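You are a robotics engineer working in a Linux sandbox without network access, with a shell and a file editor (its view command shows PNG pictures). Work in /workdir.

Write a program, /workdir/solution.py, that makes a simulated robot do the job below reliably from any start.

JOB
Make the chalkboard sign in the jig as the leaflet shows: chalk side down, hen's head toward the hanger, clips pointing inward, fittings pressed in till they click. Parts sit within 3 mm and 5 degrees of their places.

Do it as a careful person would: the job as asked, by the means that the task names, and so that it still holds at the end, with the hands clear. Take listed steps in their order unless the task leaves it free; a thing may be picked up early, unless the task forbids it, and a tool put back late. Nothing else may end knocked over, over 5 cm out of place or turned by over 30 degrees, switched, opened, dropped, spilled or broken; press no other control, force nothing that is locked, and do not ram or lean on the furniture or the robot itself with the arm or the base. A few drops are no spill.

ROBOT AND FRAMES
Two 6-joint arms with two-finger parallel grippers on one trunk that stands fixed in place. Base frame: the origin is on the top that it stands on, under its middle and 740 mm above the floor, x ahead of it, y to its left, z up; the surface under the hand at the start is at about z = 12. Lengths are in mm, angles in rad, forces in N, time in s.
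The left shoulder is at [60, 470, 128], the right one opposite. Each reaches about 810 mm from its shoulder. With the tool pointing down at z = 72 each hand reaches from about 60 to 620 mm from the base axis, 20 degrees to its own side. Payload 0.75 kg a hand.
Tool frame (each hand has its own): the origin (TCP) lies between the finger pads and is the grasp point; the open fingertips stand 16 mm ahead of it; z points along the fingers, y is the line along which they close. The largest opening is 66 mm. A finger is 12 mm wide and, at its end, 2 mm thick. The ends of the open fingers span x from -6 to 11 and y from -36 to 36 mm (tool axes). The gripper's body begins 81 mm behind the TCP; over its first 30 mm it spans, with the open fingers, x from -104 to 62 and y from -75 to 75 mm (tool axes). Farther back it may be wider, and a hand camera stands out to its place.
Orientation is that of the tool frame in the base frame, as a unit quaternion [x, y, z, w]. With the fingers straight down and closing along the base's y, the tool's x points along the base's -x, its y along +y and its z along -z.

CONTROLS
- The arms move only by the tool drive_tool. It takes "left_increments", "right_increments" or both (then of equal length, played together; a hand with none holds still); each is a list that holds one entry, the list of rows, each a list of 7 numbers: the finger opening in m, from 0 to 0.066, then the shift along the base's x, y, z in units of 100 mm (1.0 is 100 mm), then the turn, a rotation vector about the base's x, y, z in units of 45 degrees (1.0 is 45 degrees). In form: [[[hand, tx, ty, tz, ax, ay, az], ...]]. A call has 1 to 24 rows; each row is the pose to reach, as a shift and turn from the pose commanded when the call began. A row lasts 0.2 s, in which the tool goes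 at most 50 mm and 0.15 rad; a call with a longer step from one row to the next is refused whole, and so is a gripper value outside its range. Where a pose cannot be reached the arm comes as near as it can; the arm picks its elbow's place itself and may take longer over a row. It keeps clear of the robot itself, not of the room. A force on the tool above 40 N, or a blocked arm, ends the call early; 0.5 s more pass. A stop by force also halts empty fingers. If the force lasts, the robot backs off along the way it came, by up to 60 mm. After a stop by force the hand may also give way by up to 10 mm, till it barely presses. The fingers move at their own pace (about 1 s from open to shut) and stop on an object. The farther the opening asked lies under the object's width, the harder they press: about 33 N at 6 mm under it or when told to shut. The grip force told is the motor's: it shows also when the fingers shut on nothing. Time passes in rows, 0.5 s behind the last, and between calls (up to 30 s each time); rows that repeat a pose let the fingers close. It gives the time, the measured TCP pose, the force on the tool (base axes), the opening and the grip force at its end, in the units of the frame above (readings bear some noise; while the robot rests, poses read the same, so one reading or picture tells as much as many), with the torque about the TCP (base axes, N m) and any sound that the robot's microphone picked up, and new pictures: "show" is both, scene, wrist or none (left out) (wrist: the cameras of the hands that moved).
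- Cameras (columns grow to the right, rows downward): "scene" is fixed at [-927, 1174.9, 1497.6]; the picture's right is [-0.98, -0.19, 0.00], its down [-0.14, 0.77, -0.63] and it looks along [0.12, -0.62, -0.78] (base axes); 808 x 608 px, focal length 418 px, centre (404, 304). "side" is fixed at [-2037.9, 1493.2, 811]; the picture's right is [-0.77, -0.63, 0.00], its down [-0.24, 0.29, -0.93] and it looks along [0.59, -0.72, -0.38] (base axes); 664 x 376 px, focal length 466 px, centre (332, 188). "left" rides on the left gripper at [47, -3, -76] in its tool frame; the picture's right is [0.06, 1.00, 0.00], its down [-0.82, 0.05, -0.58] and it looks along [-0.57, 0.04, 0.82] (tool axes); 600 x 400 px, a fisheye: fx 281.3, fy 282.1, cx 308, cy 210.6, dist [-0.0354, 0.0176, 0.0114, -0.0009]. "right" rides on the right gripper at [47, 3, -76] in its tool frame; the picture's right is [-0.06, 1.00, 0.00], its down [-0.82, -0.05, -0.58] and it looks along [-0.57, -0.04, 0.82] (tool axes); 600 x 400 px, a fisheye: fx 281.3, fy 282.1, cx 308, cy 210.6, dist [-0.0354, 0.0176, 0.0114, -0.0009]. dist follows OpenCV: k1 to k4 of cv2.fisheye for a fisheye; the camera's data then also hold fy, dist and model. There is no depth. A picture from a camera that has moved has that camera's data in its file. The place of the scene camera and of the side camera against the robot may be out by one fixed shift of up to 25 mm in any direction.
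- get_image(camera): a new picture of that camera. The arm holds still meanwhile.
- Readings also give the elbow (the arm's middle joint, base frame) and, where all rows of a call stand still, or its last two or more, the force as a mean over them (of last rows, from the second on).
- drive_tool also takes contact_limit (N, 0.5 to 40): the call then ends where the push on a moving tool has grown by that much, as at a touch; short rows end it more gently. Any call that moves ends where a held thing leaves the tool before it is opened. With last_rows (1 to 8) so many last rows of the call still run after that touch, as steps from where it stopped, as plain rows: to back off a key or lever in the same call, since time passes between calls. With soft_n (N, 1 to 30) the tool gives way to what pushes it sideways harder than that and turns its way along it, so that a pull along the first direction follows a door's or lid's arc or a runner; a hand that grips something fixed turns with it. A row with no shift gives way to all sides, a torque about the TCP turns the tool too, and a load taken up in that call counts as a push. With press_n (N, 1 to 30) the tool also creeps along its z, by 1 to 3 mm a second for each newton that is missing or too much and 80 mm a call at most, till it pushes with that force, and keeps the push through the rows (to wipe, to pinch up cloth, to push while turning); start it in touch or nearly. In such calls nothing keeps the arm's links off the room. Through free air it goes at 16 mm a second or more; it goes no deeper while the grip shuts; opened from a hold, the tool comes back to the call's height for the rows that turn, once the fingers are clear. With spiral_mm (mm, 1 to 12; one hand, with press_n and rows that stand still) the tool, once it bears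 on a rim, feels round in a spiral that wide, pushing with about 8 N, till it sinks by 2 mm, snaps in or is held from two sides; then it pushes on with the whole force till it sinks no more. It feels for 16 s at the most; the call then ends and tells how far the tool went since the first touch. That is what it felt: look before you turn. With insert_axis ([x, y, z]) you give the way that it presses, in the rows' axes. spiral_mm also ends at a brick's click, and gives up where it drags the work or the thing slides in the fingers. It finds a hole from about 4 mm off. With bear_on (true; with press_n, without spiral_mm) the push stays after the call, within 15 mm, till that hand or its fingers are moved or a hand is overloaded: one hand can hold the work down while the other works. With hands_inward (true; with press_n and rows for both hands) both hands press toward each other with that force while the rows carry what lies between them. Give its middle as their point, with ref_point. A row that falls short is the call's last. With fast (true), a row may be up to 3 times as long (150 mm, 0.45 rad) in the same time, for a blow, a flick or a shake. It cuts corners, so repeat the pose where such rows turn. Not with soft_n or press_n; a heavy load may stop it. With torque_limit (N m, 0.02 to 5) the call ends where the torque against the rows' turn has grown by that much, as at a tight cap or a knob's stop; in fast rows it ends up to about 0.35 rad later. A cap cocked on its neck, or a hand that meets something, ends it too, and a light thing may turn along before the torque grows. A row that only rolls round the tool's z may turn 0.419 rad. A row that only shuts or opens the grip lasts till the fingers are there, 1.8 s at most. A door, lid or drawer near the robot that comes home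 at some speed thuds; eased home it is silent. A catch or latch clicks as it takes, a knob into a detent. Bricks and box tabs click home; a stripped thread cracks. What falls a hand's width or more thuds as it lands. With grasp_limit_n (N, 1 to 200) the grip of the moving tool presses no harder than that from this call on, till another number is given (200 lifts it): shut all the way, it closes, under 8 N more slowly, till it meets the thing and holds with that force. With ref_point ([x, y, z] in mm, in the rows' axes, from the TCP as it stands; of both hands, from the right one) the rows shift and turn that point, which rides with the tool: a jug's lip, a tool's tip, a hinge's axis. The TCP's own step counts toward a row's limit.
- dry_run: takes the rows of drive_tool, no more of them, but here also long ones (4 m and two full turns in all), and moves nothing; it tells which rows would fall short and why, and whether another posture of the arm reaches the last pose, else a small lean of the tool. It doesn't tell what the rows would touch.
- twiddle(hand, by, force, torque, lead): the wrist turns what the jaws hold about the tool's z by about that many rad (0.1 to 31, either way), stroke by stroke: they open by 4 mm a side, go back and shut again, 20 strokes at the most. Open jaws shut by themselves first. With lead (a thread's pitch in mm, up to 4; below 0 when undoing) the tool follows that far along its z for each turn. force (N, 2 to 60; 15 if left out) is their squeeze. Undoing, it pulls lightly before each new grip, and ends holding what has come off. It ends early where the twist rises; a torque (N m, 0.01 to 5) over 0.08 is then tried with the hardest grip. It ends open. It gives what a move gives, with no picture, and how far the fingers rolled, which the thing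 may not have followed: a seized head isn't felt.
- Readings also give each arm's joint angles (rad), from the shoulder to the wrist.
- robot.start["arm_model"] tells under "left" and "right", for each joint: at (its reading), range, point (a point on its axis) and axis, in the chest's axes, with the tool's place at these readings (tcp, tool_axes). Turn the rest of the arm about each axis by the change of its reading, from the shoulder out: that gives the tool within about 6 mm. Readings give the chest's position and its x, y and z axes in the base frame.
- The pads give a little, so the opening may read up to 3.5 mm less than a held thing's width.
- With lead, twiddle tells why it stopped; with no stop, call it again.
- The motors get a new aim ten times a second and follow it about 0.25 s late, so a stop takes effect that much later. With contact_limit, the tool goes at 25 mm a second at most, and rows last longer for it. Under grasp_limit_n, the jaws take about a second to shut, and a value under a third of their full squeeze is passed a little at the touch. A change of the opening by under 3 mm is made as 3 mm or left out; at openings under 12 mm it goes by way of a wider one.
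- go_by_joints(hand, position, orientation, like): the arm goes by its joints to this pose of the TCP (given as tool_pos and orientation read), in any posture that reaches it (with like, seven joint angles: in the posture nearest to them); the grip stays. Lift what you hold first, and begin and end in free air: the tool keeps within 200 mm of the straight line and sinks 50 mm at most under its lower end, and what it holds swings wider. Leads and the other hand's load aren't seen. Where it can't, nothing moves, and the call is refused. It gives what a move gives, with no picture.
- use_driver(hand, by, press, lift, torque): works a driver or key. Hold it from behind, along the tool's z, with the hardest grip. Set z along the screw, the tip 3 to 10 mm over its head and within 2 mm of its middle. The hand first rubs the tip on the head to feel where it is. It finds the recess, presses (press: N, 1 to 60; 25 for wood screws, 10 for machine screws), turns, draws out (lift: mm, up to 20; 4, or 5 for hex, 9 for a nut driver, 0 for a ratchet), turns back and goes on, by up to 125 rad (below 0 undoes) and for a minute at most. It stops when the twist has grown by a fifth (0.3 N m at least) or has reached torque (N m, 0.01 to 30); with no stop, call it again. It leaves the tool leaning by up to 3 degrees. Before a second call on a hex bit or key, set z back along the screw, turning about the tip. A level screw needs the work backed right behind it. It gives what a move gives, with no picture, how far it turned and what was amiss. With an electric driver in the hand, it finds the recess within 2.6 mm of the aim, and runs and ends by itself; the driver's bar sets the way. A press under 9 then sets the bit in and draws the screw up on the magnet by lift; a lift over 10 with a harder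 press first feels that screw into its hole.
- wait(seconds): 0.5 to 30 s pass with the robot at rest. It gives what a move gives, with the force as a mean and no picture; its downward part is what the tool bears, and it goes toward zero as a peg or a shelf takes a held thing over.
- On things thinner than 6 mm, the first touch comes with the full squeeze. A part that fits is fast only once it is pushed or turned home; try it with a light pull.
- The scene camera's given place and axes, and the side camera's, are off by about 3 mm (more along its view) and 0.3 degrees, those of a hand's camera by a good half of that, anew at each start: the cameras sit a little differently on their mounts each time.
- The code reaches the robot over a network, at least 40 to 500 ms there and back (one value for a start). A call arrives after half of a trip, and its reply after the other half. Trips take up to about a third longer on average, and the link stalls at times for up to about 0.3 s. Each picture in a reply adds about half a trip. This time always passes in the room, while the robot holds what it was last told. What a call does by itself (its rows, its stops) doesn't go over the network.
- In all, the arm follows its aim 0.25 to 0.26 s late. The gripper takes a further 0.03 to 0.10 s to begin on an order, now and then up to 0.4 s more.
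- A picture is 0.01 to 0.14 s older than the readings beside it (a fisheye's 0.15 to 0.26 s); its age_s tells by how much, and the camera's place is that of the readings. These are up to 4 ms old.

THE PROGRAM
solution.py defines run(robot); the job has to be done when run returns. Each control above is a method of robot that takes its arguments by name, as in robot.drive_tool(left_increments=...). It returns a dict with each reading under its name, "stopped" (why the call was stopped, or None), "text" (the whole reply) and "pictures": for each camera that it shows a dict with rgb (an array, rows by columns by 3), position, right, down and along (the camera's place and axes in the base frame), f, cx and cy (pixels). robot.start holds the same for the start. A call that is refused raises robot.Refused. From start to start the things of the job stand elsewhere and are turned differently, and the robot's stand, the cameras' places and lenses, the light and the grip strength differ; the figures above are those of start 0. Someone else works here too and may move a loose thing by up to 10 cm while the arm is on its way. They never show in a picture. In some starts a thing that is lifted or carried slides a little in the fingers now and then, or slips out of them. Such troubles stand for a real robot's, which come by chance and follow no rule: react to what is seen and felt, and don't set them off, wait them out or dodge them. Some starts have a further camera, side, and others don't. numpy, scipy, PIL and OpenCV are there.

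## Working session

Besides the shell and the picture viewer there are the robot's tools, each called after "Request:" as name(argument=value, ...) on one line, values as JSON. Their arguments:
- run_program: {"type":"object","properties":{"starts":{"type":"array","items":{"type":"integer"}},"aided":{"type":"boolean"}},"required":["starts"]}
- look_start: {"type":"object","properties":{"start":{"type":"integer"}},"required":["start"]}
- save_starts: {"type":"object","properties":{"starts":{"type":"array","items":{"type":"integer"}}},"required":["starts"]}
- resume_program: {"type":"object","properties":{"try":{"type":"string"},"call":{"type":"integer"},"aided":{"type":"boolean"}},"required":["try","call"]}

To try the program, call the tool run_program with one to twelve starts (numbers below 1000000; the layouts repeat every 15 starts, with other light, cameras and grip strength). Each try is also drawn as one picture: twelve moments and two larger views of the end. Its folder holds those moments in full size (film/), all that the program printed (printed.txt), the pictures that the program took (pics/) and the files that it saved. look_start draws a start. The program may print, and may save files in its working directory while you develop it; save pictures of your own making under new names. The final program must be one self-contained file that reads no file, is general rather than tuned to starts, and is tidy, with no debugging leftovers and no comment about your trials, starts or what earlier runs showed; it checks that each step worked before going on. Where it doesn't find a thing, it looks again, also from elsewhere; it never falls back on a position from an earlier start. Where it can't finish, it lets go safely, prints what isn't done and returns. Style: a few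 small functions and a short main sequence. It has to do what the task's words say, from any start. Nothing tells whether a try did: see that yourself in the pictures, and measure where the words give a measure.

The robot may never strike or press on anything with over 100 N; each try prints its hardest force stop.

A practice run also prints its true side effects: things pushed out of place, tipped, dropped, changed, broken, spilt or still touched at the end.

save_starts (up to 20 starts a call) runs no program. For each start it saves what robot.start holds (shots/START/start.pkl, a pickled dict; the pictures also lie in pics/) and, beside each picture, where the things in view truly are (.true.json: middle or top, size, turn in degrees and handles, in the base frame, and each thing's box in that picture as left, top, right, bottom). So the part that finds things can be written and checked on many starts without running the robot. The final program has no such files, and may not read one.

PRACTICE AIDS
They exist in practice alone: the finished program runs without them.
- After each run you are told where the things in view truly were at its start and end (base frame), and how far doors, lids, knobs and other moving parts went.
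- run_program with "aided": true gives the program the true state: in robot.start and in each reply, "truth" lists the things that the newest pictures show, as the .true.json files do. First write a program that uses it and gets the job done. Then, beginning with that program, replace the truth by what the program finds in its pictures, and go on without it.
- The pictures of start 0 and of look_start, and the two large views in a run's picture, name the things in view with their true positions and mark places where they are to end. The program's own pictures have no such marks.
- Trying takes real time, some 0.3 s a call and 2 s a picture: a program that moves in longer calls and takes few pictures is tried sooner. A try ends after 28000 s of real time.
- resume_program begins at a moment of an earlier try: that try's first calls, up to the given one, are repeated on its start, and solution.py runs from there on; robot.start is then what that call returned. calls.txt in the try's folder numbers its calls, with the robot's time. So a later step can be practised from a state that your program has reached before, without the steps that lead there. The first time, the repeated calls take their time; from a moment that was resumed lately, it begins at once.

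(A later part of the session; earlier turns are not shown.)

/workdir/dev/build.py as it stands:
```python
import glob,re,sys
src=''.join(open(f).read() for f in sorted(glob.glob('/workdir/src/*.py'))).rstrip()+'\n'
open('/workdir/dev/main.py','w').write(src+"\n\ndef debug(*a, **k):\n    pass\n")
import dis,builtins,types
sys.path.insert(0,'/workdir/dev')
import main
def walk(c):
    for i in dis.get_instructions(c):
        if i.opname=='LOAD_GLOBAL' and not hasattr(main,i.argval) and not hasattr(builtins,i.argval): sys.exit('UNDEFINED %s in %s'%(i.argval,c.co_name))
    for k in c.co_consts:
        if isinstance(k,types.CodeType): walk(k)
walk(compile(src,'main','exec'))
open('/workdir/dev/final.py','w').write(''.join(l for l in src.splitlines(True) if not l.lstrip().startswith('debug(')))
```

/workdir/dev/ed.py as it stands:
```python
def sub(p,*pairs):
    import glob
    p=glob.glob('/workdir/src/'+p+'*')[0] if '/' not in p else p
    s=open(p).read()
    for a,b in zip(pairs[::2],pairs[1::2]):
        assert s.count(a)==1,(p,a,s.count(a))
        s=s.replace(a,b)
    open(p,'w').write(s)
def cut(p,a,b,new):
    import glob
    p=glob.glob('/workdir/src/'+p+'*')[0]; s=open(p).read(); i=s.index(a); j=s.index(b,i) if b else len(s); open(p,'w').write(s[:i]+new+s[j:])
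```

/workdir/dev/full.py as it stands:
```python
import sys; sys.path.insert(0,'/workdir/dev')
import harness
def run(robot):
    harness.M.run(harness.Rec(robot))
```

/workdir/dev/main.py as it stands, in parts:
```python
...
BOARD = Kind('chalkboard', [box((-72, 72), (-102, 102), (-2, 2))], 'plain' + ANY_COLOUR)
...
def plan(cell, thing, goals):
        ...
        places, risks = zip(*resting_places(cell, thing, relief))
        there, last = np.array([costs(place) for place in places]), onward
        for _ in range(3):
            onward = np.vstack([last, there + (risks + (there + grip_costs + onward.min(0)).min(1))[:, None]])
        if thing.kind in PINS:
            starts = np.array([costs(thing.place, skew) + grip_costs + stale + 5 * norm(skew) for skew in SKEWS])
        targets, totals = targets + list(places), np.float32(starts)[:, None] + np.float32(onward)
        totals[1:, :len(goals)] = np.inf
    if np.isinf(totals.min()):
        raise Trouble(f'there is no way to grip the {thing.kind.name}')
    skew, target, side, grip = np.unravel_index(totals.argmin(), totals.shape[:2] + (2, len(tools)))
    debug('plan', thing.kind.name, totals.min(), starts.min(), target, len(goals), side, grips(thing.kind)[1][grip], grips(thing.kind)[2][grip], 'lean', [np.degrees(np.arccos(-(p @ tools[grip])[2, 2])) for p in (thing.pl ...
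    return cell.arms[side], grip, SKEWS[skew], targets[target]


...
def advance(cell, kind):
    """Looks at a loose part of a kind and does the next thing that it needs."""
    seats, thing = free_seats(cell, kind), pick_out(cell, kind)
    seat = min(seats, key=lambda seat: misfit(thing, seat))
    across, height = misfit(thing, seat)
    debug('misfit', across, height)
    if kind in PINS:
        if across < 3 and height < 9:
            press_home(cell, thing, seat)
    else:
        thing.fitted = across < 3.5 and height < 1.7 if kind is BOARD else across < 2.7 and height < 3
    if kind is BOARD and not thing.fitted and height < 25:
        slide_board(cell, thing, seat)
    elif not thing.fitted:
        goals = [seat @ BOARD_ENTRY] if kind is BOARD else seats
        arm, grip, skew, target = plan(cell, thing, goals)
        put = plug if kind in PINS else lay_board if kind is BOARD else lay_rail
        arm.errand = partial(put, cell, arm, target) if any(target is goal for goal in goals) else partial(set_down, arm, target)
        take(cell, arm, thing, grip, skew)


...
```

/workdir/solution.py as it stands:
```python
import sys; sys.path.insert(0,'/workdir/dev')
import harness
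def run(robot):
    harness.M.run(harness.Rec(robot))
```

```bash
cd /workdir && cat > /tmp/e1.py <<'EOF'
import sys; sys.path.insert(0,'/workdir/dev')
from ed import *
sub('j_',"thing.fitted = across < 3.5 and height < 1.7 if kind is BOARD else across < 2.7 and height < 3",
"thing.fitted = across < min(2.2 + 0.5 * len(thing.tried), 3.5) and height < (1.7 if kind is BOARD else 3)")
sub('h_',"""    if np.isinf(totals.min()):
""","""    if np.isinf(totals.min()):
        cell.things.sort(key=lambda other: other is not thing)  # the others of its kind get their turn first
""")
EOF
python3 /tmp/e1.py && python3 dev/build.py && cp dev/full.py solution.py && rm -f runs/031_start23/n[3-9]??.pkl runs/031_start23/n1???.pkl; df -h /workdir | tail -1; du -sh runs; grep -h "misfit" runs/031_start1*/dbg.txt | awk '{gsub(/\[/,"",$1); if ($4+0<20 && $1+0>260) print}'
```

```text
/dev/vda        252G  4.1G   78G   5% /
2.5G	runs
427 1237s/145] misfit 0.83 -0.26
384 1192s/173] misfit 1.82 -0.65
319 1014s/129] misfit 2.68 1.23
455 1398s/147] misfit 1.38 -0.17
```

Request:
run_program(starts=[20,21,22,23,24,25])

```text
start 20: the program ran to its end; ended at 1230 s after 493 calls; force stops 0; side effects: none; picture: runs/032_start20/film.png
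truly, at the start (base frame, mm): long rail middle [127.0, 269.0, 11.0], turned -137.0 degrees; short rail middle [306.0, 310.0, 11.0], turned -91.0 degrees; long rail middle [387.0, 356.0, 11.0], turned -95.0 degrees; hanger rail middle [509.0, 378.0, 11.0], turned -81.0 degrees; hen chalkboard middle [475.0, -285.0, 78.0], turned -90.0 degrees; bow tie joiner middle [502.0, 7.0, 9.0], turned -110.0 degrees; bow tie joiner middle [205.0, 62.0, 11.0], turned 154.0 degrees; bow tie joiner middle [116.0, 10.0, 11.0], turned 73.0 degrees; retaining clip middle [179.0, -106.0, 7.0], turned 120.0 degrees; retaining clip middle [409.0, -461.0, 7.0], turned 97.0 degrees; retaining clip middle [444.0, -221.0, 8.0], turned -21.0 degrees; retaining clip middle [124.0, -92.0, 7.0], turned -108.0 degrees; picture hanger middle [209.0, -425.0, 11.0], turned -12.0 degrees; threaded post middle [425.0, -650.0, 83.0], turned -90.0 degrees; orange pumpkin slat middle [305.0, -595.0, 78.0], turned 0.0 degrees; cream pumpkin slat middle [305.0, -636.0, 78.0], turned 0.0 degrees
truly, at the end (base frame, mm): long rail middle [264.0, 30.0, 23.0], turned -90.0 degrees; short rail middle [349.0, -86.0, 23.0], turned 0.0 degrees; long rail middle [436.0, 29.0, 23.0], turned 90.0 degrees; hanger rail middle [349.0, 146.0, 23.0], turned 180.0 degrees; hen chalkboard middle [475.0, -285.0, 78.0], turned -90.0 degrees; bow tie joiner middle [265.0, 144.0, 35.0], turned -180.0 degrees; bow tie joiner middle [265.0, -84.0, 35.0], turned 88.0 degrees; bow tie joiner middle [434.0, 143.0, 35.0], turned -89.0 degrees; bow tie joiner middle [433.0, -85.0, 35.0], turned 178.0 degrees; retaining clip middle [179.0, -106.0, 7.0], turned 120.0 degrees; retaining clip middle [409.0, -461.0, 7.0], turned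 97.0 degrees; retaining clip middle [444.0, -221.0, 8.0], turned -21.0 degrees; retaining clip middle [124.0, -92.0, 7.0], turned -108.0 degrees; picture hanger middle [209.0, -425.0, 11.0], turned -12.0 degrees; orange pumpkin slat middle [305.0, -513.0, 78.0], turned 0.0 degrees; cream pumpkin slat middle [305.0, -554.0, 78.0], turned 0.0 degrees
chalkboard: there is no way to grip the chalkboard
chalkboard: there is no way to grip the chalkboard
chalkboard: there is no way to grip the chalkboard
chalkboard: there is no way to grip the chalkboard
chalkboard: there is no way to grip the chalkboard
chalkboard: there is no way to grip the chalkboard
chalkboard: there is no way to grip the chalkboard
chalkboard: there is no way to grip the chalkboard
chalkboard: there is no way to grip the chalkboard
chalkboard: there is no way to grip the chalkboard
chalkboard: there is no way to grip the chalkboard
chalkboard: there is no way to grip the chalkboard
chalkboard: there is no way to grip the chalkboard
chalkboard: there is no way to grip the chalkboard
chalkboard: there is no way to grip the chalkboard
chalkboard: there is no way to grip the chalkboard
chalkboard: there is no way to grip the chalkboard
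chalkboard: there is no way to grip the chalkboard
chalkboard: there is no way to grip the chalkboard
chalkboard: there is no way to grip the chalkboard
chalkboard: there is no way to grip the chalkboard
chalkboard: there is no way to grip the chalkboard
chalkboard: there is no way to grip the chalkboard
chalkboard: there is no way to grip the chalkboard
Not finished, as a chalkboard does not go into its place. Still to be fitted: chalkboard, clip, hanger.

start 21: the program crashed; ended at 1873 s after 776 calls; force stops 0; side effects: none; picture: runs/032_start21/film.png
truly, at the start (base frame, mm): long rail middle [211.0, 491.0, 11.0], turned -96.0 degrees; short rail middle [300.0, 436.0, 11.0], turned -82.0 degrees; long rail middle [390.0, 439.0, 11.0], turned -88.0 degrees; hanger rail middle [570.0, 495.0, 11.0], turned 123.0 degrees; hen chalkboard middle [475.0, -185.0, 78.0], turned -90.0 degrees; bow tie joiner middle [119.0, 22.0, 11.0], turned -143.0 degrees; bow tie joiner middle [418.0, -223.0, 11.0], turned 0.0 degrees; bow tie joiner middle [424.0, -135.0, 11.0], turned 139.0 degrees; bow tie joiner middle [346.0, -330.0, 7.0], turned 115.0 degrees; retaining clip middle [64.0, -183.0, 7.0], turned -104.0 degrees; retaining clip middle [544.0, -100.0, 7.0], turned 108.0 degrees; retaining clip middle [112.0, -221.0, 7.0], turned 66.0 degrees; retaining clip middle [136.0, -324.0, 7.0], turned 132.0 degrees; leaflet middle [599.0, 152.0, 133.0], turned -87.0 degrees; orange pumpkin slat middle [305.0, -413.0, 78.0], turned 0.0 degrees; cream pumpkin slat middle [305.0, -454.0, 78.0], turned 0.0 degrees
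truly, at the end (base frame, mm): long rail middle [436.0, 129.0, 23.0], turned 90.0 degrees; short rail middle [350.0, 14.0, 23.0], turned 0.0 degrees; long rail middle [264.0, 130.0, 23.0], turned -90.0 degrees; hanger rail middle [350.0, 246.0, 23.0], turned 180.0 degrees; hen chalkboard middle [350.0, 129.0, 32.0], turned -90.0 degrees; bow tie joiner middle [266.0, 244.0, 35.0], turned -179.0 degrees; bow tie joiner middle [266.0, 16.0, 35.0], turned 89.0 degrees; bow tie joiner middle [434.0, 16.0, 35.0], turned -179.0 degrees; retaining clip middle [426.0, 77.0, 36.0], turned 89.0 degrees; retaining clip middle [274.0, 78.0, 36.0], turned -90.0 degrees; retaining clip middle [274.0, 182.0, 36.0], turned -91.0 degrees; leaflet middle [599.0, 152.0, 133.0], turned -87.0 degrees; orange pumpkin slat middle [305.0, -413.0, 78.0], turned 0.0 degrees; cinnamon tin middle [11.0, 751.0, 43.0], turned 0.0 degrees
chalkboard: the right arm refused a move (row 5 steps farther than a row can; nothing moved)
Traceback (most recent call last):
  File "solution.py", line 4, in run
    harness.M.run(harness.Rec(robot))
    ~~~~~~~~~~~~~^^^^^^^^^^^^^^^^^^^^
  File "/workdir/dev/main.py", line 1538, in run
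    install(cell, kind)
    ~~~~~~~^^^^^^^^^^^^
  File "/workdir/dev/main.py", line 1509, in install
    next((arm.errand for arm in cell.arms if arm.load), partial(advance, cell, kind))()
    ~~~~~~~~~~~~~~~~~~~~~~~~~~~~~~~~~~~~~~~~~~~~~~~~~~~~~~~~~~~~~~~~~~~~~~~~~~~~~~~~~^^
  File "/workdir/dev/main.py", line 1484, in advance
    seats, thing = free_seats(cell, kind), pick_out(cell, kind)
                                           ~~~~~~~~^^^^^^^^^^^^
  File "/workdir/dev/main.py", line 1199, in pick_out
    for thing in candidates(cell, kind):
                 ~~~~~~~~~~^^^^^^^^^^^^
  File "/workdir/dev/main.py", line 1194, in candidates
    yield from find_parts(cell, kind, views, ON_TABLE)
               ~~~~~~~~~~^^^^^^^^^^^^^^^^^^^^^^^^^^^^^
  File "/workdir/dev/main.py", line 1179, in find_parts
    return find_fittings(cell, kind, 2, views, zone)
  File "/workdir/dev/main.py", line 987, in find_fittings
    place, share = recognise(kind, spot, nearest, 15)
                   ~~~~~~~~~^^^^^^^^^^^^^^^^^^^^^^^^^
  File "/workdir/dev/main.py", line 970, in recognise
    tries = places[:keep, None] @ inv(centring) @ pose(turn=turn * random.normal(size=(keep, 24, 3))) @ centring
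            ~~~~~~~~~~~~~~~~~~~~~~~~~~~~~~~~~~~~^~~~~~~~~~~~~~~~~~~~~~~~~~~~~~~~~~~~~~~~~~~~~~~~~~~~~
ValueError: operands could not be broadcast together with remapped shapes [original->remapped]: (91,1,4,4)->(91,1,newaxis,newaxis) (120,24,4,4)->(120,24,newaxis,newaxis)  and requested shape (4,4)

start 22: the program ran to its end; ended at 1505 s after 594 calls; force stops 0; side effects: none; picture: runs/032_start22/film.png
truly, at the start (base frame, mm): long rail middle [120.0, 34.0, 11.0], turned -88.0 degrees; short rail middle [248.0, 318.0, 11.0], turned 80.0 degrees; long rail middle [345.0, 372.0, 11.0], turned -85.0 degrees; hanger rail middle [456.0, 381.0, 11.0], turned -64.0 degrees; hen chalkboard middle [475.0, -285.0, 78.0], turned -90.0 degrees; bow tie joiner middle [200.0, -165.0, 9.0], turned -158.0 degrees; bow tie joiner middle [59.0, -231.0, 11.0], turned -10.0 degrees; bow tie joiner middle [564.0, -221.0, 11.0], turned -175.0 degrees; bow tie joiner middle [201.0, -422.0, 11.0], turned 6.0 degrees; retaining clip middle [189.0, -38.0, 7.0], turned -115.0 degrees; retaining clip middle [537.0, -449.0, 7.0], turned -155.0 degrees; retaining clip middle [216.0, -453.0, 7.0], turned 35.0 degrees; retaining clip middle [526.0, -109.0, 7.0], turned -69.0 degrees; picture hanger middle [424.0, -202.0, 11.0], turned 128.0 degrees; leaflet middle [634.0, 30.0, 133.0], turned -90.0 degrees; orange pumpkin slat middle [305.0, -513.0, 78.0], turned 0.0 degrees
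truly, at the end (base frame, mm): long rail middle [264.0, 30.0, 23.0], turned -90.0 degrees; short rail middle [349.0, -86.0, 23.0], turned 0.0 degrees; long rail middle [436.0, 29.0, 23.0], turned 90.0 degrees; hanger rail middle [350.0, 146.0, 23.0], turned 180.0 degrees; hen chalkboard middle [475.0, -285.0, 78.0], turned -90.0 degrees; bow tie joiner middle [266.0, -84.0, 35.0], turned 91.0 degrees; bow tie joiner middle [433.0, -84.0, 35.0], turned 178.0 degrees; bow tie joiner middle [266.0, 144.0, 35.0], turned 0.0 degrees; bow tie joiner middle [434.0, 143.0, 35.0], turned -91.0 degrees; retaining clip middle [189.0, -38.0, 7.0], turned -115.0 degrees; retaining clip middle [537.0, -449.0, 7.0], turned -155.0 degrees; retaining clip middle [216.0, -453.0, 7.0], turned 35.0 degrees; retaining clip middle [526.0, -109.0, 7.0], turned -69.0 degrees; picture hanger middle [424.0, -202.0, 11.0], turned 128.0 degrees; orange pumpkin slat middle [305.0, -513.0, 78.0], turned 0.0 degrees; cream pumpkin slat middle [305.0, -554.0, 78.0], turned 0.0 degrees
long rail: the long rail is not where it was
chalkboard: there is no way to grip the chalkboard
chalkboard: there is no way to grip the chalkboard
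chalkboard: there is no way to grip the chalkboard
chalkboard: there is no way to grip the chalkboard
chalkboard: there is no way to grip the chalkboard
chalkboard: there is no way to grip the chalkboard
chalkboard: there is no way to grip the chalkboard
chalkboard: there is no way to grip the chalkboard
chalkboard: there is no way to grip the chalkboard
chalkboard: there is no way to grip the chalkboard
chalkboard: there is no way to grip the chalkboard
chalkboard: there is no way to grip the chalkboard
chalkboard: there is no way to grip the chalkboard
chalkboard: there is no way to grip the chalkboard
chalkboard: there is no way to grip the chalkboard
chalkboard: there is no way to grip the chalkboard
chalkboard: there is no way to grip the chalkboard
chalkboard: there is no way to grip the chalkboard
chalkboard: there is no way to grip the chalkboard
chalkboard: there is no way to grip the chalkboard
chalkboard: there is no way to grip the chalkboard
chalkboard: there is no way to grip the chalkboard
chalkboard: there is no way to grip the chalkboard
chalkboard: there is no way to grip the chalkboard
Not finished, as a chalkboard does not go into its place. Still to be fitted: chalkboard, clip, hanger.

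start 23: the program ran to its end; ended at 1927 s after 776 calls; force stops 1, the hardest at 42 N; side effects: none; picture: runs/032_start23/film.png
truly, at the start (base frame, mm): long rail middle [205.0, 519.0, 11.0], turned -88.0 degrees; short rail middle [359.0, 516.0, 11.0], turned -98.0 degrees; long rail middle [511.0, 547.0, 11.0], turned -61.0 degrees; hanger rail middle [6.0, 249.0, 11.0], turned 66.0 degrees; hen chalkboard middle [425.0, -135.0, 78.0], turned -90.0 degrees; bow tie joiner middle [51.0, -115.0, 11.0], turned -102.0 degrees; bow tie joiner middle [154.0, 18.0, 11.0], turned -21.0 degrees; bow tie joiner middle [386.0, -25.0, 11.0], turned 86.0 degrees; bow tie joiner middle [64.0, -331.0, 11.0], turned -10.0 degrees; retaining clip middle [122.0, 175.0, 7.0], turned -95.0 degrees; retaining clip middle [87.0, 124.0, 7.0], turned 5.0 degrees; retaining clip middle [420.0, -296.0, 7.0], turned -169.0 degrees; retaining clip middle [380.0, -169.0, 7.0], turned 4.0 degrees; picture hanger middle [503.0, -247.0, 11.0], turned -145.0 degrees; threaded post middle [375.0, -500.0, 83.0], turned -90.0 degrees; orange pumpkin slat middle [256.0, -451.0, 78.0], turned 0.0 degrees
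truly, at the end (base frame, mm): long rail middle [386.0, 180.0, 23.0], turned 90.0 degrees; short rail middle [300.0, 64.0, 23.0], turned 0.0 degrees; long rail middle [214.0, 181.0, 23.0], turned -90.0 degrees; hanger rail middle [299.0, 296.0, 23.0], turned 180.0 degrees; hen chalkboard middle [299.0, 180.0, 32.0], turned -90.0 degrees; bow tie joiner middle [384.0, 66.0, 35.0], turned 180.0 degrees; bow tie joiner middle [215.0, 294.0, 35.0], turned 0.0 degrees; bow tie joiner middle [384.0, 294.0, 35.0], turned 92.0 degrees; bow tie joiner middle [216.0, 67.0, 35.0], turned 88.0 degrees; retaining clip middle [224.0, 233.0, 36.0], turned -90.0 degrees; retaining clip middle [224.0, 128.0, 36.0], turned -90.0 degrees; retaining clip middle [376.0, 232.0, 36.0], turned 90.0 degrees; retaining clip middle [376.0, 128.0, 36.0], turned 89.0 degrees; picture hanger middle [299.0, 301.0, 35.0], turned 180.0 degrees; threaded post middle [375.0, -500.0, 83.0], turned -90.0 degrees; cream pumpkin slat middle [255.0, -486.0, 78.0], turned 0.0 degrees
chalkboard: the right arm refused a move (row 6 steps farther than a row can; nothing moved)

start 24: the program ran to its end; ended at 2502 s after 882 calls; force stops 1, the hardest at 40 N; side effects: none; picture: runs/032_start24/film.png
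truly, at the start (base frame, mm): long rail middle [59.0, 222.0, 11.0], turned 64.0 degrees; short rail middle [223.0, 301.0, 11.0], turned -110.0 degrees; long rail middle [387.0, 355.0, 11.0], turned -90.0 degrees; hanger rail middle [444.0, 305.0, 11.0], turned -91.0 degrees; hen chalkboard middle [475.0, -285.0, 78.0], turned -90.0 degrees; bow tie joiner middle [212.0, -141.0, 11.0], turned -53.0 degrees; bow tie joiner middle [118.0, -280.0, 11.0], turned 77.0 degrees; bow tie joiner middle [392.0, -427.0, 13.0], turned -138.0 degrees; bow tie joiner middle [191.0, -402.0, 11.0], turned -120.0 degrees; retaining clip middle [276.0, -141.0, 7.0], turned 160.0 degrees; retaining clip middle [455.0, -157.0, 12.0], turned -150.0 degrees; retaining clip middle [413.0, -275.0, 7.0], turned 147.0 degrees; picture hanger middle [270.0, -463.0, 11.0], turned -43.0 degrees; leaflet middle [593.0, 81.0, 133.0], turned -92.0 degrees; orange pumpkin slat middle [305.0, -513.0, 78.0], turned 0.0 degrees; cream pumpkin slat middle [305.0, -554.0, 78.0], turned 0.0 degrees
truly, at the end (base frame, mm): long rail middle [264.0, 31.0, 23.0], turned -90.0 degrees; short rail middle [350.0, -86.0, 23.0], turned 0.0 degrees; long rail middle [436.0, 30.0, 23.0], turned 90.0 degrees; hanger rail middle [350.0, 146.0, 23.0], turned 180.0 degrees; hen chalkboard middle [350.0, 31.0, 32.0], turned -90.0 degrees; bow tie joiner middle [266.0, -83.0, 35.0], turned -91.0 degrees; bow tie joiner middle [266.0, 144.0, 35.0], turned -179.0 degrees; bow tie joiner middle [434.0, -84.0, 35.0], turned 179.0 degrees; bow tie joiner middle [434.0, 144.0, 35.0], turned -91.0 degrees; retaining clip middle [274.0, 82.0, 36.0], turned -90.0 degrees; retaining clip middle [72.0, -139.0, 7.0], turned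 -178.0 degrees; retaining clip middle [427.0, 81.0, 36.0], turned 97.0 degrees; retaining clip middle [426.0, -22.0, 36.0], turned 90.0 degrees; picture hanger middle [270.0, -463.0, 11.0], turned -43.0 degrees; orange pumpkin slat middle [305.0, -513.0, 78.0], turned 0.0 degrees; cream pumpkin slat middle [305.0, -554.0, 78.0], turned 0.0 degrees
joiner: the joiner is not where it was
clip: the left arm refused a move (row 1 steps farther than a row can; nothing moved)
clip: the left arm refused a move (row 1 steps farther than a row can; nothing moved)
clip: something is in the way of the right hand
clip: something is in the way of the right hand
clip: something is in the way of the right hand
clip: something is in the way of the right hand
clip: something is in the way of the right hand
clip: something is in the way of the right hand
clip: something is in the way of the right hand
clip: something is in the way of the right hand
clip: something is in the way of the right hand
clip: something is in the way of the right hand
clip: something is in the way of the right hand
clip: something is in the way of the right hand
clip: something is in the way of the right hand
clip: something is in the way of the right hand
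clip: something is in the way of the right hand
clip: something is in the way of the right hand
clip: something is in the way of the right hand
clip: something is in the way of the right hand
clip: something is in the way of the right hand
clip: something is in the way of the right hand
clip: something is in the way of the right hand
clip: something is in the way of the right hand
clip: something is in the way of the right hand
clip: something is in the way of the right hand
clip: something is in the way of the right hand
clip: something is in the way of the right hand
clip: something is in the way of the right hand
clip: something is in the way of the right hand
clip: something is in the way of the right hand
clip: something is in the way of the right hand
clip: something is in the way of the right hand
clip: something is in the way of the right hand
clip: something is in the way of the right hand
clip: something is in the way of the right hand
clip: something is in the way of the right hand
clip: something is in the way of the right hand
clip: something is in the way of the right hand
clip: something is in the way of the right hand
clip: something is in the way of the right hand
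clip: something is in the way of the right hand
clip: something is in the way of the right hand
Not finished, as a clip does not go into its place. Still to be fitted: clip, hanger.

start 25: the program ran to its end; ended at 2319 s after 917 calls; force stops 1, the hardest at 40 N; side effects: none; picture: runs/032_start25/film.png
truly, at the start (base frame, mm): long rail middle [200.0, 239.0, 11.0], turned 74.0 degrees; short rail middle [306.0, 386.0, 11.0], turned -96.0 degrees; long rail middle [377.0, 377.0, 11.0], turned -91.0 degrees; hanger rail middle [502.0, 350.0, 11.0], turned 70.0 degrees; hen chalkboard middle [475.0, -285.0, 78.0], turned -90.0 degrees; bow tie joiner middle [422.0, -175.0, 11.0], turned -155.0 degrees; bow tie joiner middle [363.0, -435.0, 11.0], turned 25.0 degrees; bow tie joiner middle [432.0, -377.0, 11.0], turned -45.0 degrees; retaining clip middle [107.0, -331.0, 7.0], turned 146.0 degrees; retaining clip middle [499.0, -25.0, 7.0], turned 72.0 degrees; retaining clip middle [609.0, -366.0, 7.0], turned -109.0 degrees; retaining clip middle [138.0, -132.0, 7.0], turned 71.0 degrees; picture hanger middle [210.0, -473.0, 11.0], turned 112.0 degrees; leaflet middle [630.0, 15.0, 133.0], turned -90.0 degrees; orange pumpkin slat middle [305.0, -513.0, 78.0], turned 0.0 degrees; cream pumpkin slat middle [305.0, -554.0, 78.0], turned 0.0 degrees
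truly, at the end (base frame, mm): long rail middle [264.0, 30.0, 23.0], turned -90.0 degrees; short rail middle [350.0, -86.0, 23.0], turned 0.0 degrees; long rail middle [436.0, 30.0, 23.0], turned 90.0 degrees; hanger rail middle [349.0, 146.0, 23.0], turned 180.0 degrees; hen chalkboard middle [349.0, 31.0, 32.0], turned -90.0 degrees; bow tie joiner middle [434.0, -84.0, 35.0], turned 180.0 degrees; bow tie joiner middle [265.0, 144.0, 35.0], turned 2.0 degrees; bow tie joiner middle [266.0, -84.0, 35.0], turned 91.0 degrees; bow tie joiner middle [433.0, 144.0, 35.0], turned 92.0 degrees; retaining clip middle [426.0, -22.0, 36.0], turned 90.0 degrees; retaining clip middle [426.0, 82.0, 36.0], turned 89.0 degrees; retaining clip middle [274.0, 82.0, 36.0], turned -90.0 degrees; retaining clip middle [274.0, -22.0, 36.0], turned -90.0 degrees; picture hanger middle [349.0, 151.0, 35.0], turned -180.0 degrees; orange pumpkin slat middle [305.0, -513.0, 78.0], turned 0.0 degrees; cream pumpkin slat middle [305.0, -554.0, 78.0], turned 0.0 degrees
short rail: the left arm refused a move (row 1 steps farther than a row can; nothing moved)
chalkboard: there is no way to grip the chalkboard
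chalkboard: there is no way to grip the chalkboard
chalkboard: there is no way to grip the chalkboard
chalkboard: there is no way to grip the chalkboard
chalkboard: there is no way to grip the chalkboard
chalkboard: there is no way to grip the chalkboard
chalkboard: there is no way to grip the chalkboard
chalkboard: there is no way to grip the chalkboard
chalkboard: there is no way to grip the chalkboard
chalkboard: there is no way to grip the chalkboard
chalkboard: there is no way to grip the chalkboard
chalkboard: there is no way to grip the chalkboard
chalkboard: there is no way to grip the chalkboard
chalkboard: there is no way to grip the chalkboard
chalkboard: there is no way to grip the chalkboard
chalkboard: there is no way to grip the chalkboard
chalkboard: there is no way to grip the chalkboard
chalkboard: there is no way to grip the chalkboard
chalkboard: there is no way to grip the chalkboard
hanger: the fingers did not shut on the hanger as they should
```

```bash
cd /workdir; python3 dev/sum.py '032*' | sed 's/\( e[0-9][0-9] !![0-9]*:there is no way to grip the chalkboard;\)\{3,\}/ NOWAY.../; s/\( \(h[^ ]* \)\{0,1\}!![0-9]*:something is in the way of the right hand;\)\{3,\}/ INWAY.../' | cut -c1-900
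```

```text
032_start20 
 long rail@91: e75 L38[1>0] t73 e67(0.6,-0.8) e77 L38[15>15] t73 e62(2.1,-1.0)
 short rail@151: e76
 hanger rail@157: e80 L38[0>0] t76 e66(1.0,-0.2)
 short rail@190: e83 L38[35>35] t74 e73(2.2,-0.4)
 joiner@226: e81 R13[20>20]kS t81 e79 L38[0>0] t77 + squared + SNAP@281; e70 L38[25>25]S t73 e76 L38[40>50] t69 + SNAP@325; p25 e83 R38[5>5] t78 drawn + SNAP@363; e74 R13[5>5] t78 + SNAP@387;
 chalkboard@395: NOWAY...
032_start21 
 long rail@91: e82 L38[0>0] t77 e69(1.2,-1.4) e77 L38[5>5] t76 e52(0.9,0.2)
 short rail@155: e78
 hanger rail@161: e21 e79 L38[0>0] t76 e68(1.4,0.1)
 short rail@210: e86 L38[5>5] t71 e58(1.1,1.3)
 joiner@244: e68 R38[11>20]kS t73 h19{1.4,0.1,-0} e75 L38[45>45] t66 + SNAP@288; e64 L38[5>5] t80 + squared + SNAP@316; e75 R13[25>25] t78 h17{0.2,0.0,-0} miss h14{0.1,0.0,-0} miss h09{0.1,0.0,-0} miss h13{0.2,0.0,-0} miss h07{0.1,0.0,-0} miss h14{0.1,0.0,-0} miss h12{0.2,0.1,-0} miss h04{0.1,0.0,-0} miss h13{0.2,0.0,-0} miss h15{0.2,0.0,-0} miss h16{0.2,0.1,-0} miss h23{0.4,0.1,-0} e68 R13[25>25] t82 + SNAP@464; e80 R13[25>25] t78 + SNAP@488;
 chalkboard@497: e72 R4[70>74] t59 e24 !!524:the right arm refused a move (row 5 steps ; e78(14.6,3.8) e64(4.4,5.8) e77(1.6,-0.1)
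 clip@561: e21 e00 e00 e59 R23[10>10]S t68 e71 L16[50>40] t57 + SNAP@626; e55 R23[9>10]S t49 e63 R16[45>45] t42 + SNAP@674; e54 R16[5>5]S t66 e58 L16[50>40] t56 + SNAP@718;
032_start22 
 long rail@91: e86 L38[15>15] t83 e68(0.9,-0.9) e82 L38[10>10] t12 !!126:the long rail is not where it was;
 short rail@134: e77 e80
 hanger rail@146: e88
 long rail@208: e85 L38[10>10] t77 e58(0.9,-0.6)
 hanger rail@240: e82 L38[1>0] t82 e73(1.1,-0.1)
 short rail@273: e72 L38[40>40] t67 e69(1.8,-1.0)
 joiner@303: e75 R38[45>45] t65 + squared + SNAP@330; e80 R38[0>0] t87 drawn + squared + SNAP@368; e76 R38[35>55]S t77 h12{0.3,0.1,-0} e79 L38[45>45] t80 + SNAP@416; e71 R38[20>20]kS t71 e73 L38[0>0]S t79 e80 L38[50>40] t75 + SNAP@491;
 chalkboard@499: NOWAY...
032_start23 
 long rail@93: e75 L38[0>0] t78 e73(0.5,-0.7) e82 L38[10>10] t80 e68(0.7,-0.7)
 short rail@158: e78
 hanger rail@164: e80 L38[0>0] t69 e60(0.6,-1.4)
 short rail@197: e85 L38[0>0] t73 e71(0.6,0.1)
 joiner@227: e71 R38[30>30] t80 miss + SNAP@254; e79 L13[30>30] t84 + squared + SNAP@292; p25 e77 L38[0>0] t78 + squared + SNAP@323; e74 R13[25>25] t84 drawn + SNAP@357;
 chalkboard@366: e73 R4[50>77] t57 e73 !!389:the right arm refused a move (row 6 steps ; e89(13.6,7.7) e72(11.1,9.2) e75(9.9,8.0) e73(8.4,8.9) e70(7.6,7.6) e75(6.5,6.9) e69(5.0,7.2) e72(4.0,6.6) e68(3.1,7.6) e65(2.5,2.2) e67(1.5,1.8) e77(1.1,-0.5)
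 clip@539: e69 R3[0>nan]S t53 e61 R16[45>45] t60 + SNAP@579; e62 L16[5>5]S t68 e62 L16[45>45] t52 + SNAP@625; e71 R16[5>5]S t67 e59 L16[50>40] t64 miss + SNAP@681; e71 L16[50>40] t60 + SNAP@707;
 hanger@715: e61 R54[10>10]S t51 e52 L54[5>5] t47 + p25 <757:stopped in row 5 (left hand): the force on the tool pas> p31 e58(1.3,1.2) SNAP@773;
032_start24 
 long rail@91: e77 L38[0>0] t69 h77{-0.2,3.3,1} e68(0.6,-0.9) e79 L38[15>15] t76 e60(0.9,-0.4)
 short rail@156: e77
 hanger rail@162: e81 L38[0>0] t74 e67(1.8,-0.8)
 short rail@198: e80 L38[35>35] t67 e74(1.3,-0.4)
 joiner@233: e86 R38[0>0] t00 !!237:the joiner is not where it was; e09 e73 R38[0>0] t84 + SNAP@275; e82 R38[12>0] t83 drawn + SNAP@310; e87 R13[30>30] t81 + SNAP@338; e84 R38[25>25]S t73 e88 L38[0>0] t80 h37{1.5,0.3,-1} + SNAP@385;
 chalkboard@393: e57 R4[40>79] t55 e84 <419:right hand out of reach, approached as far as the arm c> e81(1.4,0.5)
 clip@432: e57 R14[20>20]S t31 e63 L14[50>40]S t69 e59 L14[50>40] t60 + !!490:the left arm refused a move (row 1 steps f; + !!502:the left arm refused a move (row 1 steps f; + p25 <514:stopped in row 7 (left hand): the force on the tool pas> p31 e22 e42 R23[15>15]S t25 e72 L16[40>50] t52 + SNAP@582; e55 R3[5>5]S t36 e66 R16[50>40] t67 + SNAP@626; e69 R3[25>25]S t65 e72 R16[50>40] t51 INWAY... SNAP@731; !!731:something is in the way of the right hand; !!736:something is in the way of the right hand; h45{-1.8,-0.2,0} !!741:something is in the way of the right hand; h49{-1.8,-0.2,1} !!746:something is in the way of the right hand; h50{-1.9,-0.2,0} !!751:something is in the way of the right hand; h56{-2.4,-0.4,-0} !!756:something is in the way of the right hand; h42{-2.3,-0.4,-0} !!761:something is in the way of the right hand; h47{-2.3,-0.4,-0} !!766:something is in the way of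 the right han
032_start25 
 long rail@92: e76 L38[0>0] t73 h78{1.3,2.3,0} e69(1.8,-0.8) e73 L38[15>15] t74 e62(0.5,0.2)
 short rail@159: e75
 hanger rail@165: e75 L38[0>0] t73 e64(0.7,-0.7)
 short rail@198: e70 L38[40>40] t81 !!208:the left arm refused a move (row 1 steps f; e53(1.9,1.0)
 joiner@234: e82 R13[5>5] t78 + squared + SNAP@265; e81 R38[15>15] t69 drawn + SNAP@299; e78 R13[30>30] t86 + p25 <328:stopped in row 5 (right hand): the force on the tool pa> p31 e78(1.5,1.0) SNAP@345; e62 R13[25>25]S t83 e83 L38[nan>0] t80 drawn drawn miss h39{1.6,0.3,-0} + SNAP@423;
 chalkboard@431: NOWAY... e49 R4[80>73] t48 e84 <536:right hand out of reach, approached as far as the arm c> <538:right hand out of reach, approached as far as the arm c> e85(1.6,-0.2)
 clip@547: e59 R23[15>15]S t54 e61 R16[45>45] t54 h13{0.2,0.0,-0} miss h11{0.1,0.0,-0} miss h11{0.2,0.0,-0} miss h14{0.2,0.0,-0} miss h12{0.2,0.0,-0} miss h16{0.2,0.1,-0} miss h14{0.2,0.0,-0} miss h14{0.2,0.0,-0} miss h09{0.1,0.0,-0} miss h04{0.1,0.0,-0} miss h11{0.2,0.0,-0} miss h29{2.4,0.3,-0} e68 R16[45>45] t49 + SNAP@704; e58 R16[5>5]S t67 e54 L16[45>45] t50 + SNAP@753; e57 R3[15>15]S t30 h20{0.0,0.0,-0} e68 R16[50>40] t36 + SNAP@801; e63 R16[5>5]S t60 e61 L16[55>35] t40 h26{0.3,0.1,0} miss + SNAP@852;
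 hanger@860: e60 R54[30>30]kS t48 !!866:the fingers did not shut on the hanger as ; e44 R3[35>35]S t60 e60 L54[45>45] t60 + SNAP@912;
```

```bash
cd /workdir && cat > dev/seg.sh <<'EOF'
#!/bin/bash
awk -v a=$2 -v b=$3 '{n=substr($1,2)+0; if (n>=a && n<=b) {$2="]"; print}}' /workdir/runs/$1/dbg.txt | grep -v CHECKPOINT | cut -c1-${4:-170}
EOF
chmod +x dev/seg.sh; dev/seg.sh 032_start24 476 560; echo; dev/seg.sh 032_start25 204 212
```

```text
[476 ] settle 1 [-0.18 -0.9 -0.17 0.03 0. 0.08] (3.40 -9.00 -4.10)
[477 ] approach [ 0.16 -1.24 0.44 -0.23 0.03 0.02] (3.40 -7.70 -4.20)
[478 ] approach [ 0.16 -1.14 0.54 -0.23 0.03 0.02] (2.90 -8.80 -4.20)
[479 ] gripped 14 12.80 32.90 [ 0.26 0.74 -0.43 0.13 -0. 0.02]
[482 ] hold [-0.31 0.23 -0.05 0.05 0.07 -0.1 ] 0.40 12.80
[482 ] holes [-0.5 -0.75] [1.06] pitch 0.00
[483 ] settle 0 [ 0.52 -2.89 2.35 -0.15 0.11 0.02] (0.10 -0.10 2.70)
[484 ] settle 1 [-0.8 0.86 0.32 -0.22 0.01 0.26] (1.60 -0.90 3.00)
[485 ] settle 2 [-0.07 -0.14 -1.74 -0.22 0.11 -0.1 ] (0.10 -1.50 3.60)
[486 ] approach [ 0.04 -0.84 1.2 -0.2 0.01 -0.06] (0.40 -0.10 3.10)
[487 ] approach [-0.07 -0.8 0.86 -0.05 -0.24 -0.12] (0.90 -3.20 5.80)
[487 ] fed True [0. 0. 0.] [0. 0. 0.] [-0. -0.84 4.91 -0.05 -0.24 -0.12] (0.90 -3.20 5.80)
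[488 ] press 8 [-0.29 -1.83 4.88 -0.14 -0.6 -0.51] (-1.40 0.20 18.30) 12.80
[489 ] press 18 [-0.27 -1.77 4.94 -0.61 -0.61 -0.55] (2.80 -4.50 26.80) 12.80
[490 ] TROUBLE the left arm refused a move (row 1 steps farther than a row can; nothing moved)
[493 ] hold [-0.3 0.16 -0.07 0.03 0.05 0.03] 0.40 12.80
[493 ] holes [-1. -0.5] [1.04] pitch 0.00
[494 ] settle 0 [ 4.04 2.36 -1.14 -0.04 0.26 0.44] (0.70 -0.90 3.50)
[495 ] settle 1 [-0.69 -0.54 0.46 -0.05 0.17 -0.18] (0.40 -0.70 3.70)
[496 ] settle 2 [-0.99 -0.33 -0.44 -0.23 0.17 0.01] (0.80 -1.20 2.80)
[497 ] settle 3 [-0.5 -0.14 -0.16 -0.02 0.17 0.08] (-0.60 0.70 3.00)
[498 ] approach [-0.67 -0.21 1.11 -0.14 0.02 -0.16] (0.50 -0.80 2.70)
[499 ] approach [-0.36 -0.41 1.14 -0.17 0.02 -0.41] (-0.10 -1.70 5.40)
[499 ] fed True [0. 0. 0.] [0. 0. 0.] [-0.37 -0.54 5.13 -0.17 0.02 -0.41] (-0.10 -1.70 5.40)
[500 ] press 8 [-0.86 -1.48 5.1 -0.3 -0.34 -0.7 ] (-0.90 -1.40 15.90) 12.80
[501 ] press 18 [-0.72 -1.49 5.09 -0.95 -0.35 -0.92] (-0.60 1.90 24.40) 12.80
[502 ] TROUBLE the left arm refused a move (row 1 steps farther than a row can; nothing moved)
[505 ] hold [-0.26 0.18 -0.07 0.03 0.04 0.03] 0.43 12.80
[505 ] holes [-1. -0.5] [1.09] pitch 0.00
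[506 ] settle 0 [ 2.37 1.41 -0.83 -0.3 -0.22 0.23] (0.80 -1.50 3.80)
[507 ] settle 1 [ 0.45 -1.15 -0.81 -0.12 0.18 0.04] (-0.20 0.30 3.20)
[508 ] settle 2 [-0.25 0.45 -0. -0.04 0.14 -0.17] (-0.10 -0.90 3.10)
[509 ] approach [ 0.17 0.06 1.05 -0.03 0.14 -0.13] (-0.60 -0.50 2.70)
[510 ] approach [ 0.26 -0.09 0.91 -0.02 -0.21 -0.12] (1.00 -2.20 5.50)
[510 ] fed True [0. 0. 0.] [0. 0. 0.] [ 0.32 -0.12 4.95 -0.02 -0.21 -0.12] (1.00 -2.20 5.50)
[511 ] press 8 [ 0.45 0.65 -2.06 0.03 -0.22 -0.2 ] (3.20 0.60 6.60) 12.80
[512 ] press 18 [ 0.45 0.74 -2.26 -0.16 -0.22 -0.02] (2.10 -0.20 20.70) 12.80
[513 ] press 25 [ 0.48 0.83 -2.44 -0.3 -0.32 0.06] (6.60 -8.70 31.40) 12.80
[514 ] NOTE stopped in row 7 (left hand): the force on the tool passed its limit at 40 N (the readings are from after the stop); the commanded pose is now the measured on
[514 ] press 31 [ 0.93 0.24 -1.99 -0.66 -0.43 0.05] (1.10 -0.80 1.00) 12.80
[522 ] examine clip <[435. 81.6 35.7] [89.8 0. -0. ]> 0.22 [-1.34 0.1 3.72 0.66 0.43 -0.02]
[537 ] examine clip <[ 274.9 -133.4 7.2] [ 71.7 90. -127.1]> 0.42 [-0.3 -0.95 0.38 -4.96 -0.05 0.34]
[537 ] misfit 137.34 -15.03
[537 ] plan clip 6.62 2.76 102 4 1 23 1.19 lean (15.00 15.00) [0. 0. 0.] <[ 132. -148. 7.] [60. 90. 0.]>
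[541 ] take [ 0.62 1.37 -0.01 0. 0. -1.41] 0.25
[542 ] settle 0 [ 1.08 -0.32 -1.92 0.17 -0.19 0.32] (0.70 -0.60 2.90)
[543 ] settle 1 [-0.51 -1.82 -1.94 0.21 -0.19 -0.21] (0.30 0.30 3.50)
[544 ] settle 2 [ 1.8 0.08 1.2 0.04 -0.02 -0.3 ] (1.10 1.10 3.20)
[545 ] settle 3 [-0.59 -0.01 1.29 0.16 -0.16 0.18] (0.10 -0.30 3.00)
[546 ] approach [ 1.17 -1.14 0.27 0.09 -0.3 -0.46] (1.20 -2.20 7.10)
[547 ] approach [ 1.01 -1.05 -1.45 0.08 -0.3 -0.47] (1.10 -2.00 7.80)
[548 ] gripped 23 21.60 32.60 [ 0.77 0.1 2.3 -0.16 0.14 -0.22]
[552 ] hold [ 0.19 0.05 0.17 0.2 0.08 -0.58] 0.52 21.60
[553 ] settle 0 [ 1. -0.47 -0.76 0.35 -0.13 0.15] (0.20 0.40 3.20)
[554 ] approach [ 2.12 0.55 0.88 0.61 -0.19 -0.04] (-1.10 0.30 7.00)
[555 ] approach [ 2.33 0.62 0.87 0.58 -0.3 -0.04] (-1.10 2.50 8.90)

[204 ] approach [ 0.11 1.07 -0.25 -0.15 0.3 -0.09] (2.50 1.40 3.40)
[205 ] gripped 37.80 37.50 31.00 [-0.1 -0.16 0.55 0.18 -0.27 0.17]
[208 ] TROUBLE the left arm refused a move (row 1 steps farther than a row can; nothing moved)
[210 ] hold [ 0.56 0.34 -0.01 0.16 0.1 -0.27] 0.66 37.50
[211 ] settle 0 [-3.25 -0.82 -3.33 -0.01 0.2 -0.22] (4.80 -21.40 1.40)
[212 ] settle 1 [ 0.86 0.32 -3.82 0.62 0.2 -0.21] (7.40 -23.50 -2.30)
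```

```bash
cd /workdir && dev/seg.sh 032_start24 650 685; echo; dev/seg.sh 032_start21 497 526;  echo; dev/seg.sh 032_start23 366 390
```

```text
[650 ] approach [-1.26 -1.48 -0.44 -0.43 0.22 -0.1 ] (0.80 1.50 2.80)
[658 ] examine clip <[ 58.9 -142.2 6.3] [ 32.2 90. 152.8]> 0.72 [ 0.21 -0.39 1.13 0.48 -0.24 -0.2 ]
[658 ] misfit 257.80 -15.93
[658 ] plan clip 4.83 1.80 0 2 1 16 1.69 lean (50.00 40.00) [0. 0. 0.] <[435.5 81.2 34. ] [89.8 0. 0. ]>
[661 ] take [-0.48 0.74 -0.18 0. 0. -0.05] 0.51
[662 ] settle 0 [-0.52 -1.44 -0.33 -0.38 -0.15 0.28] (0.90 -5.00 2.60)
[663 ] settle 1 [-0.58 -0.76 -0.31 -0.68 -0.19 -0.05] (0.70 -3.60 1.60)
[664 ] approach [ 1.74 0.19 -0.31 -0.56 -0.23 -0.23] (2.00 -5.20 3.60)
[665 ] gripped 16 14.80 33.10 [-0.95 -0.56 0.71 0.56 0.11 0.08]
[669 ] hold [-0.37 -0. 0.03 0.02 0.38 -0.16] 0.42 14.80
[669 ] holes [ 4. -3.75] [0.28] pitch 0.00
[670 ] settle 0 [-0.76 2.42 6.78 1.04 0.02 -0.23] (4.50 4.20 9.20)
[671 ] settle 1 [ 0.28 1.32 6.67 0.79 -0.15 -0.03] (4.40 5.40 13.20)
[671 ] TROUBLE something is in the way of the right hand
[674 ] hold [-0.28 -0. -0.03 0.02 0.07 -0.16] 0.50 14.80
[674 ] holes [-3.5 -4. ] [0.26] pitch 0.00
[675 ] settle 0 [-1.4 2.36 6.82 1.28 -0.52 -0.2 ] (6.00 6.40 7.70)
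[676 ] settle 1 [ 0.74 1.93 6.75 0.4 -0.14 0.17] (5.10 4.80 11.30)
[676 ] TROUBLE something is in the way of the right hand
[679 ] hold [-0.28 -0. -0.02 0.02 0.09 -0.16] 0.49 14.80
[679 ] holes [-3.75 -4. ] [0.29] pitch 0.00
[680 ] settle 0 [-0.39 0.36 7.18 0.5 -0.24 -0.26] (-5.30 -5.00 4.80)
[681 ] settle 1 [-0.12 3.13 7.11 1.31 -0.78 0.06] (3.20 2.40 9.40)
[681 ] TROUBLE something is in the way of the right hand
[684 ] hold [-0.34 -0. 0.01 0.01 0.27 -0.11] 0.40 14.80
[684 ] holes [ 4. -3.75] [0.27] pitch 0.00
[685 ] settle 0 [-1.47 -0.58 7.1 0.71 -0.3 -0.09] (3.10 4.00 7.60)

[497 ] examine chalkboard <[ 476.6 -190.7 76.8] [102.7 89.9 103.1]> 0.72 [ 0.38 0.05 -1.16 0.05 0.01 0.19]
[497 ] misfit 372.81 119.43
[497 ] plan chalkboard 2.43 1.80 0 1 1 4 0.33 lean (70.05 74.05) [0. 0. 0.] <[354.9 130.2 61.3] [ -0.6 0. -17. ]>
[501 ] take [-0.46 0.81 -0. 0. 0.01 -0.78] 0.59
[502 ] settle 0 [-0.84 1.4 -0.33 -0.03 -0.06 0.38] (1.70 -0.10 4.50)
[503 ] settle 1 [-0.34 0.9 -0.64 0.07 0.11 -0. ] (-0.40 -0.90 3.40)
[504 ] settle 2 [-0.54 -0.49 0.36 0.06 0.07 -0.23] (0.80 -0.30 3.80)
[505 ] approach [-0.66 0.15 -0.79 0.12 0.25 -0.21] (-0.30 -1.70 3.30)
[506 ] gripped 4 3.20 32.60 [ 0.56 -0.06 1.39 -0.12 -0.25 0.21]
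[515 ] examine chalkboard <[360.5 130.4 91.1] [ -7.2 -0.5 -17.4]> 0.24 [ 5.79 2.28 -3.22 0.84 -0.8 -5.33]
[517 ] settle 0 [ 0.33 -1.8 4. 0.36 -0.5 0.03] (-4.70 -6.70 2.90)
[518 ] settle 0 [ 5.84 -3.92 2.41 0.12 0. -0.8 ] (-4.80 -11.20 5.00)
[519 ] settle 1 [ 3.92 -4.89 -1.07 0.2 0.4 -0.78] (-10.00 -22.40 8.50)
[520 ] settle 2 [-8.04 8.45 1.17 0.35 0.23 1. ] (-3.80 -6.50 4.40)
[521 ] settle 3 [-0.05 -0.06 0.58 0.55 -0. 0.28] (-3.40 -8.70 3.90)
[522 ] board in [ 5.18 -2.2 -1.26 0.39 0.09 -0.41] (-8.40 -16.90 6.00)
[524 ] TROUBLE the right arm refused a move (row 5 steps farther than a row can; nothing moved)

[366 ] examine chalkboard <[ 428.2 -130. 77.4] [17.2 89.5 16.5]> 0.73 [ 0.43 -0.3 -0.65 0.14 -0.46 0.25]
[366 ] misfit 372.43 120.07
[366 ] plan chalkboard 2.13 1.80 0 1 1 4 0.53 lean (50.14 77.06) [0. 0. 0.] <[301. 188.4 61.3] [ 0.5 0. -17. ]>
[369 ] take [-0.1 -0.42 -0. -0. 0.13 -0.13] 0.57
[370 ] settle 0 [-0.64 -1.02 0.1 0.17 0.29 0.37] (-6.50 -1.20 2.60)
[371 ] settle 1 [-0.58 0.6 0.61 -0.18 0.51 -0.07] (-6.40 -3.50 2.40)
[372 ] approach [ 0.52 1.01 0.05 0.04 0.14 -0.2 ] (-5.60 -2.00 2.50)
[373 ] gripped 4 3.20 32.60 [-0.11 -2.13 0.24 0.03 -0.22 0.17]
[383 ] examine chalkboard <[296.2 185.2 91.3] [ 1.6 1.4 -18.9]> 0.73 [ 1.19 -0.42 -4.27 -0.66 0.14 -0.2 ]
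[385 ] settle 0 [ 1.45 -0.14 2.78 0.06 0.33 0.06] (-1.50 -8.00 1.80)
[386 ] settle 0 [ 0.13 -0.52 1.08 0.14 -0.19 -0.29] (-2.70 -8.90 2.40)
[387 ] board in [ 1.51 0.87 -0.02 0.15 -0.14 -0.43] (-2.00 -11.00 4.00)
[389 ] TROUBLE the right arm refused a move (row 6 steps farther than a row can; nothing moved)
```

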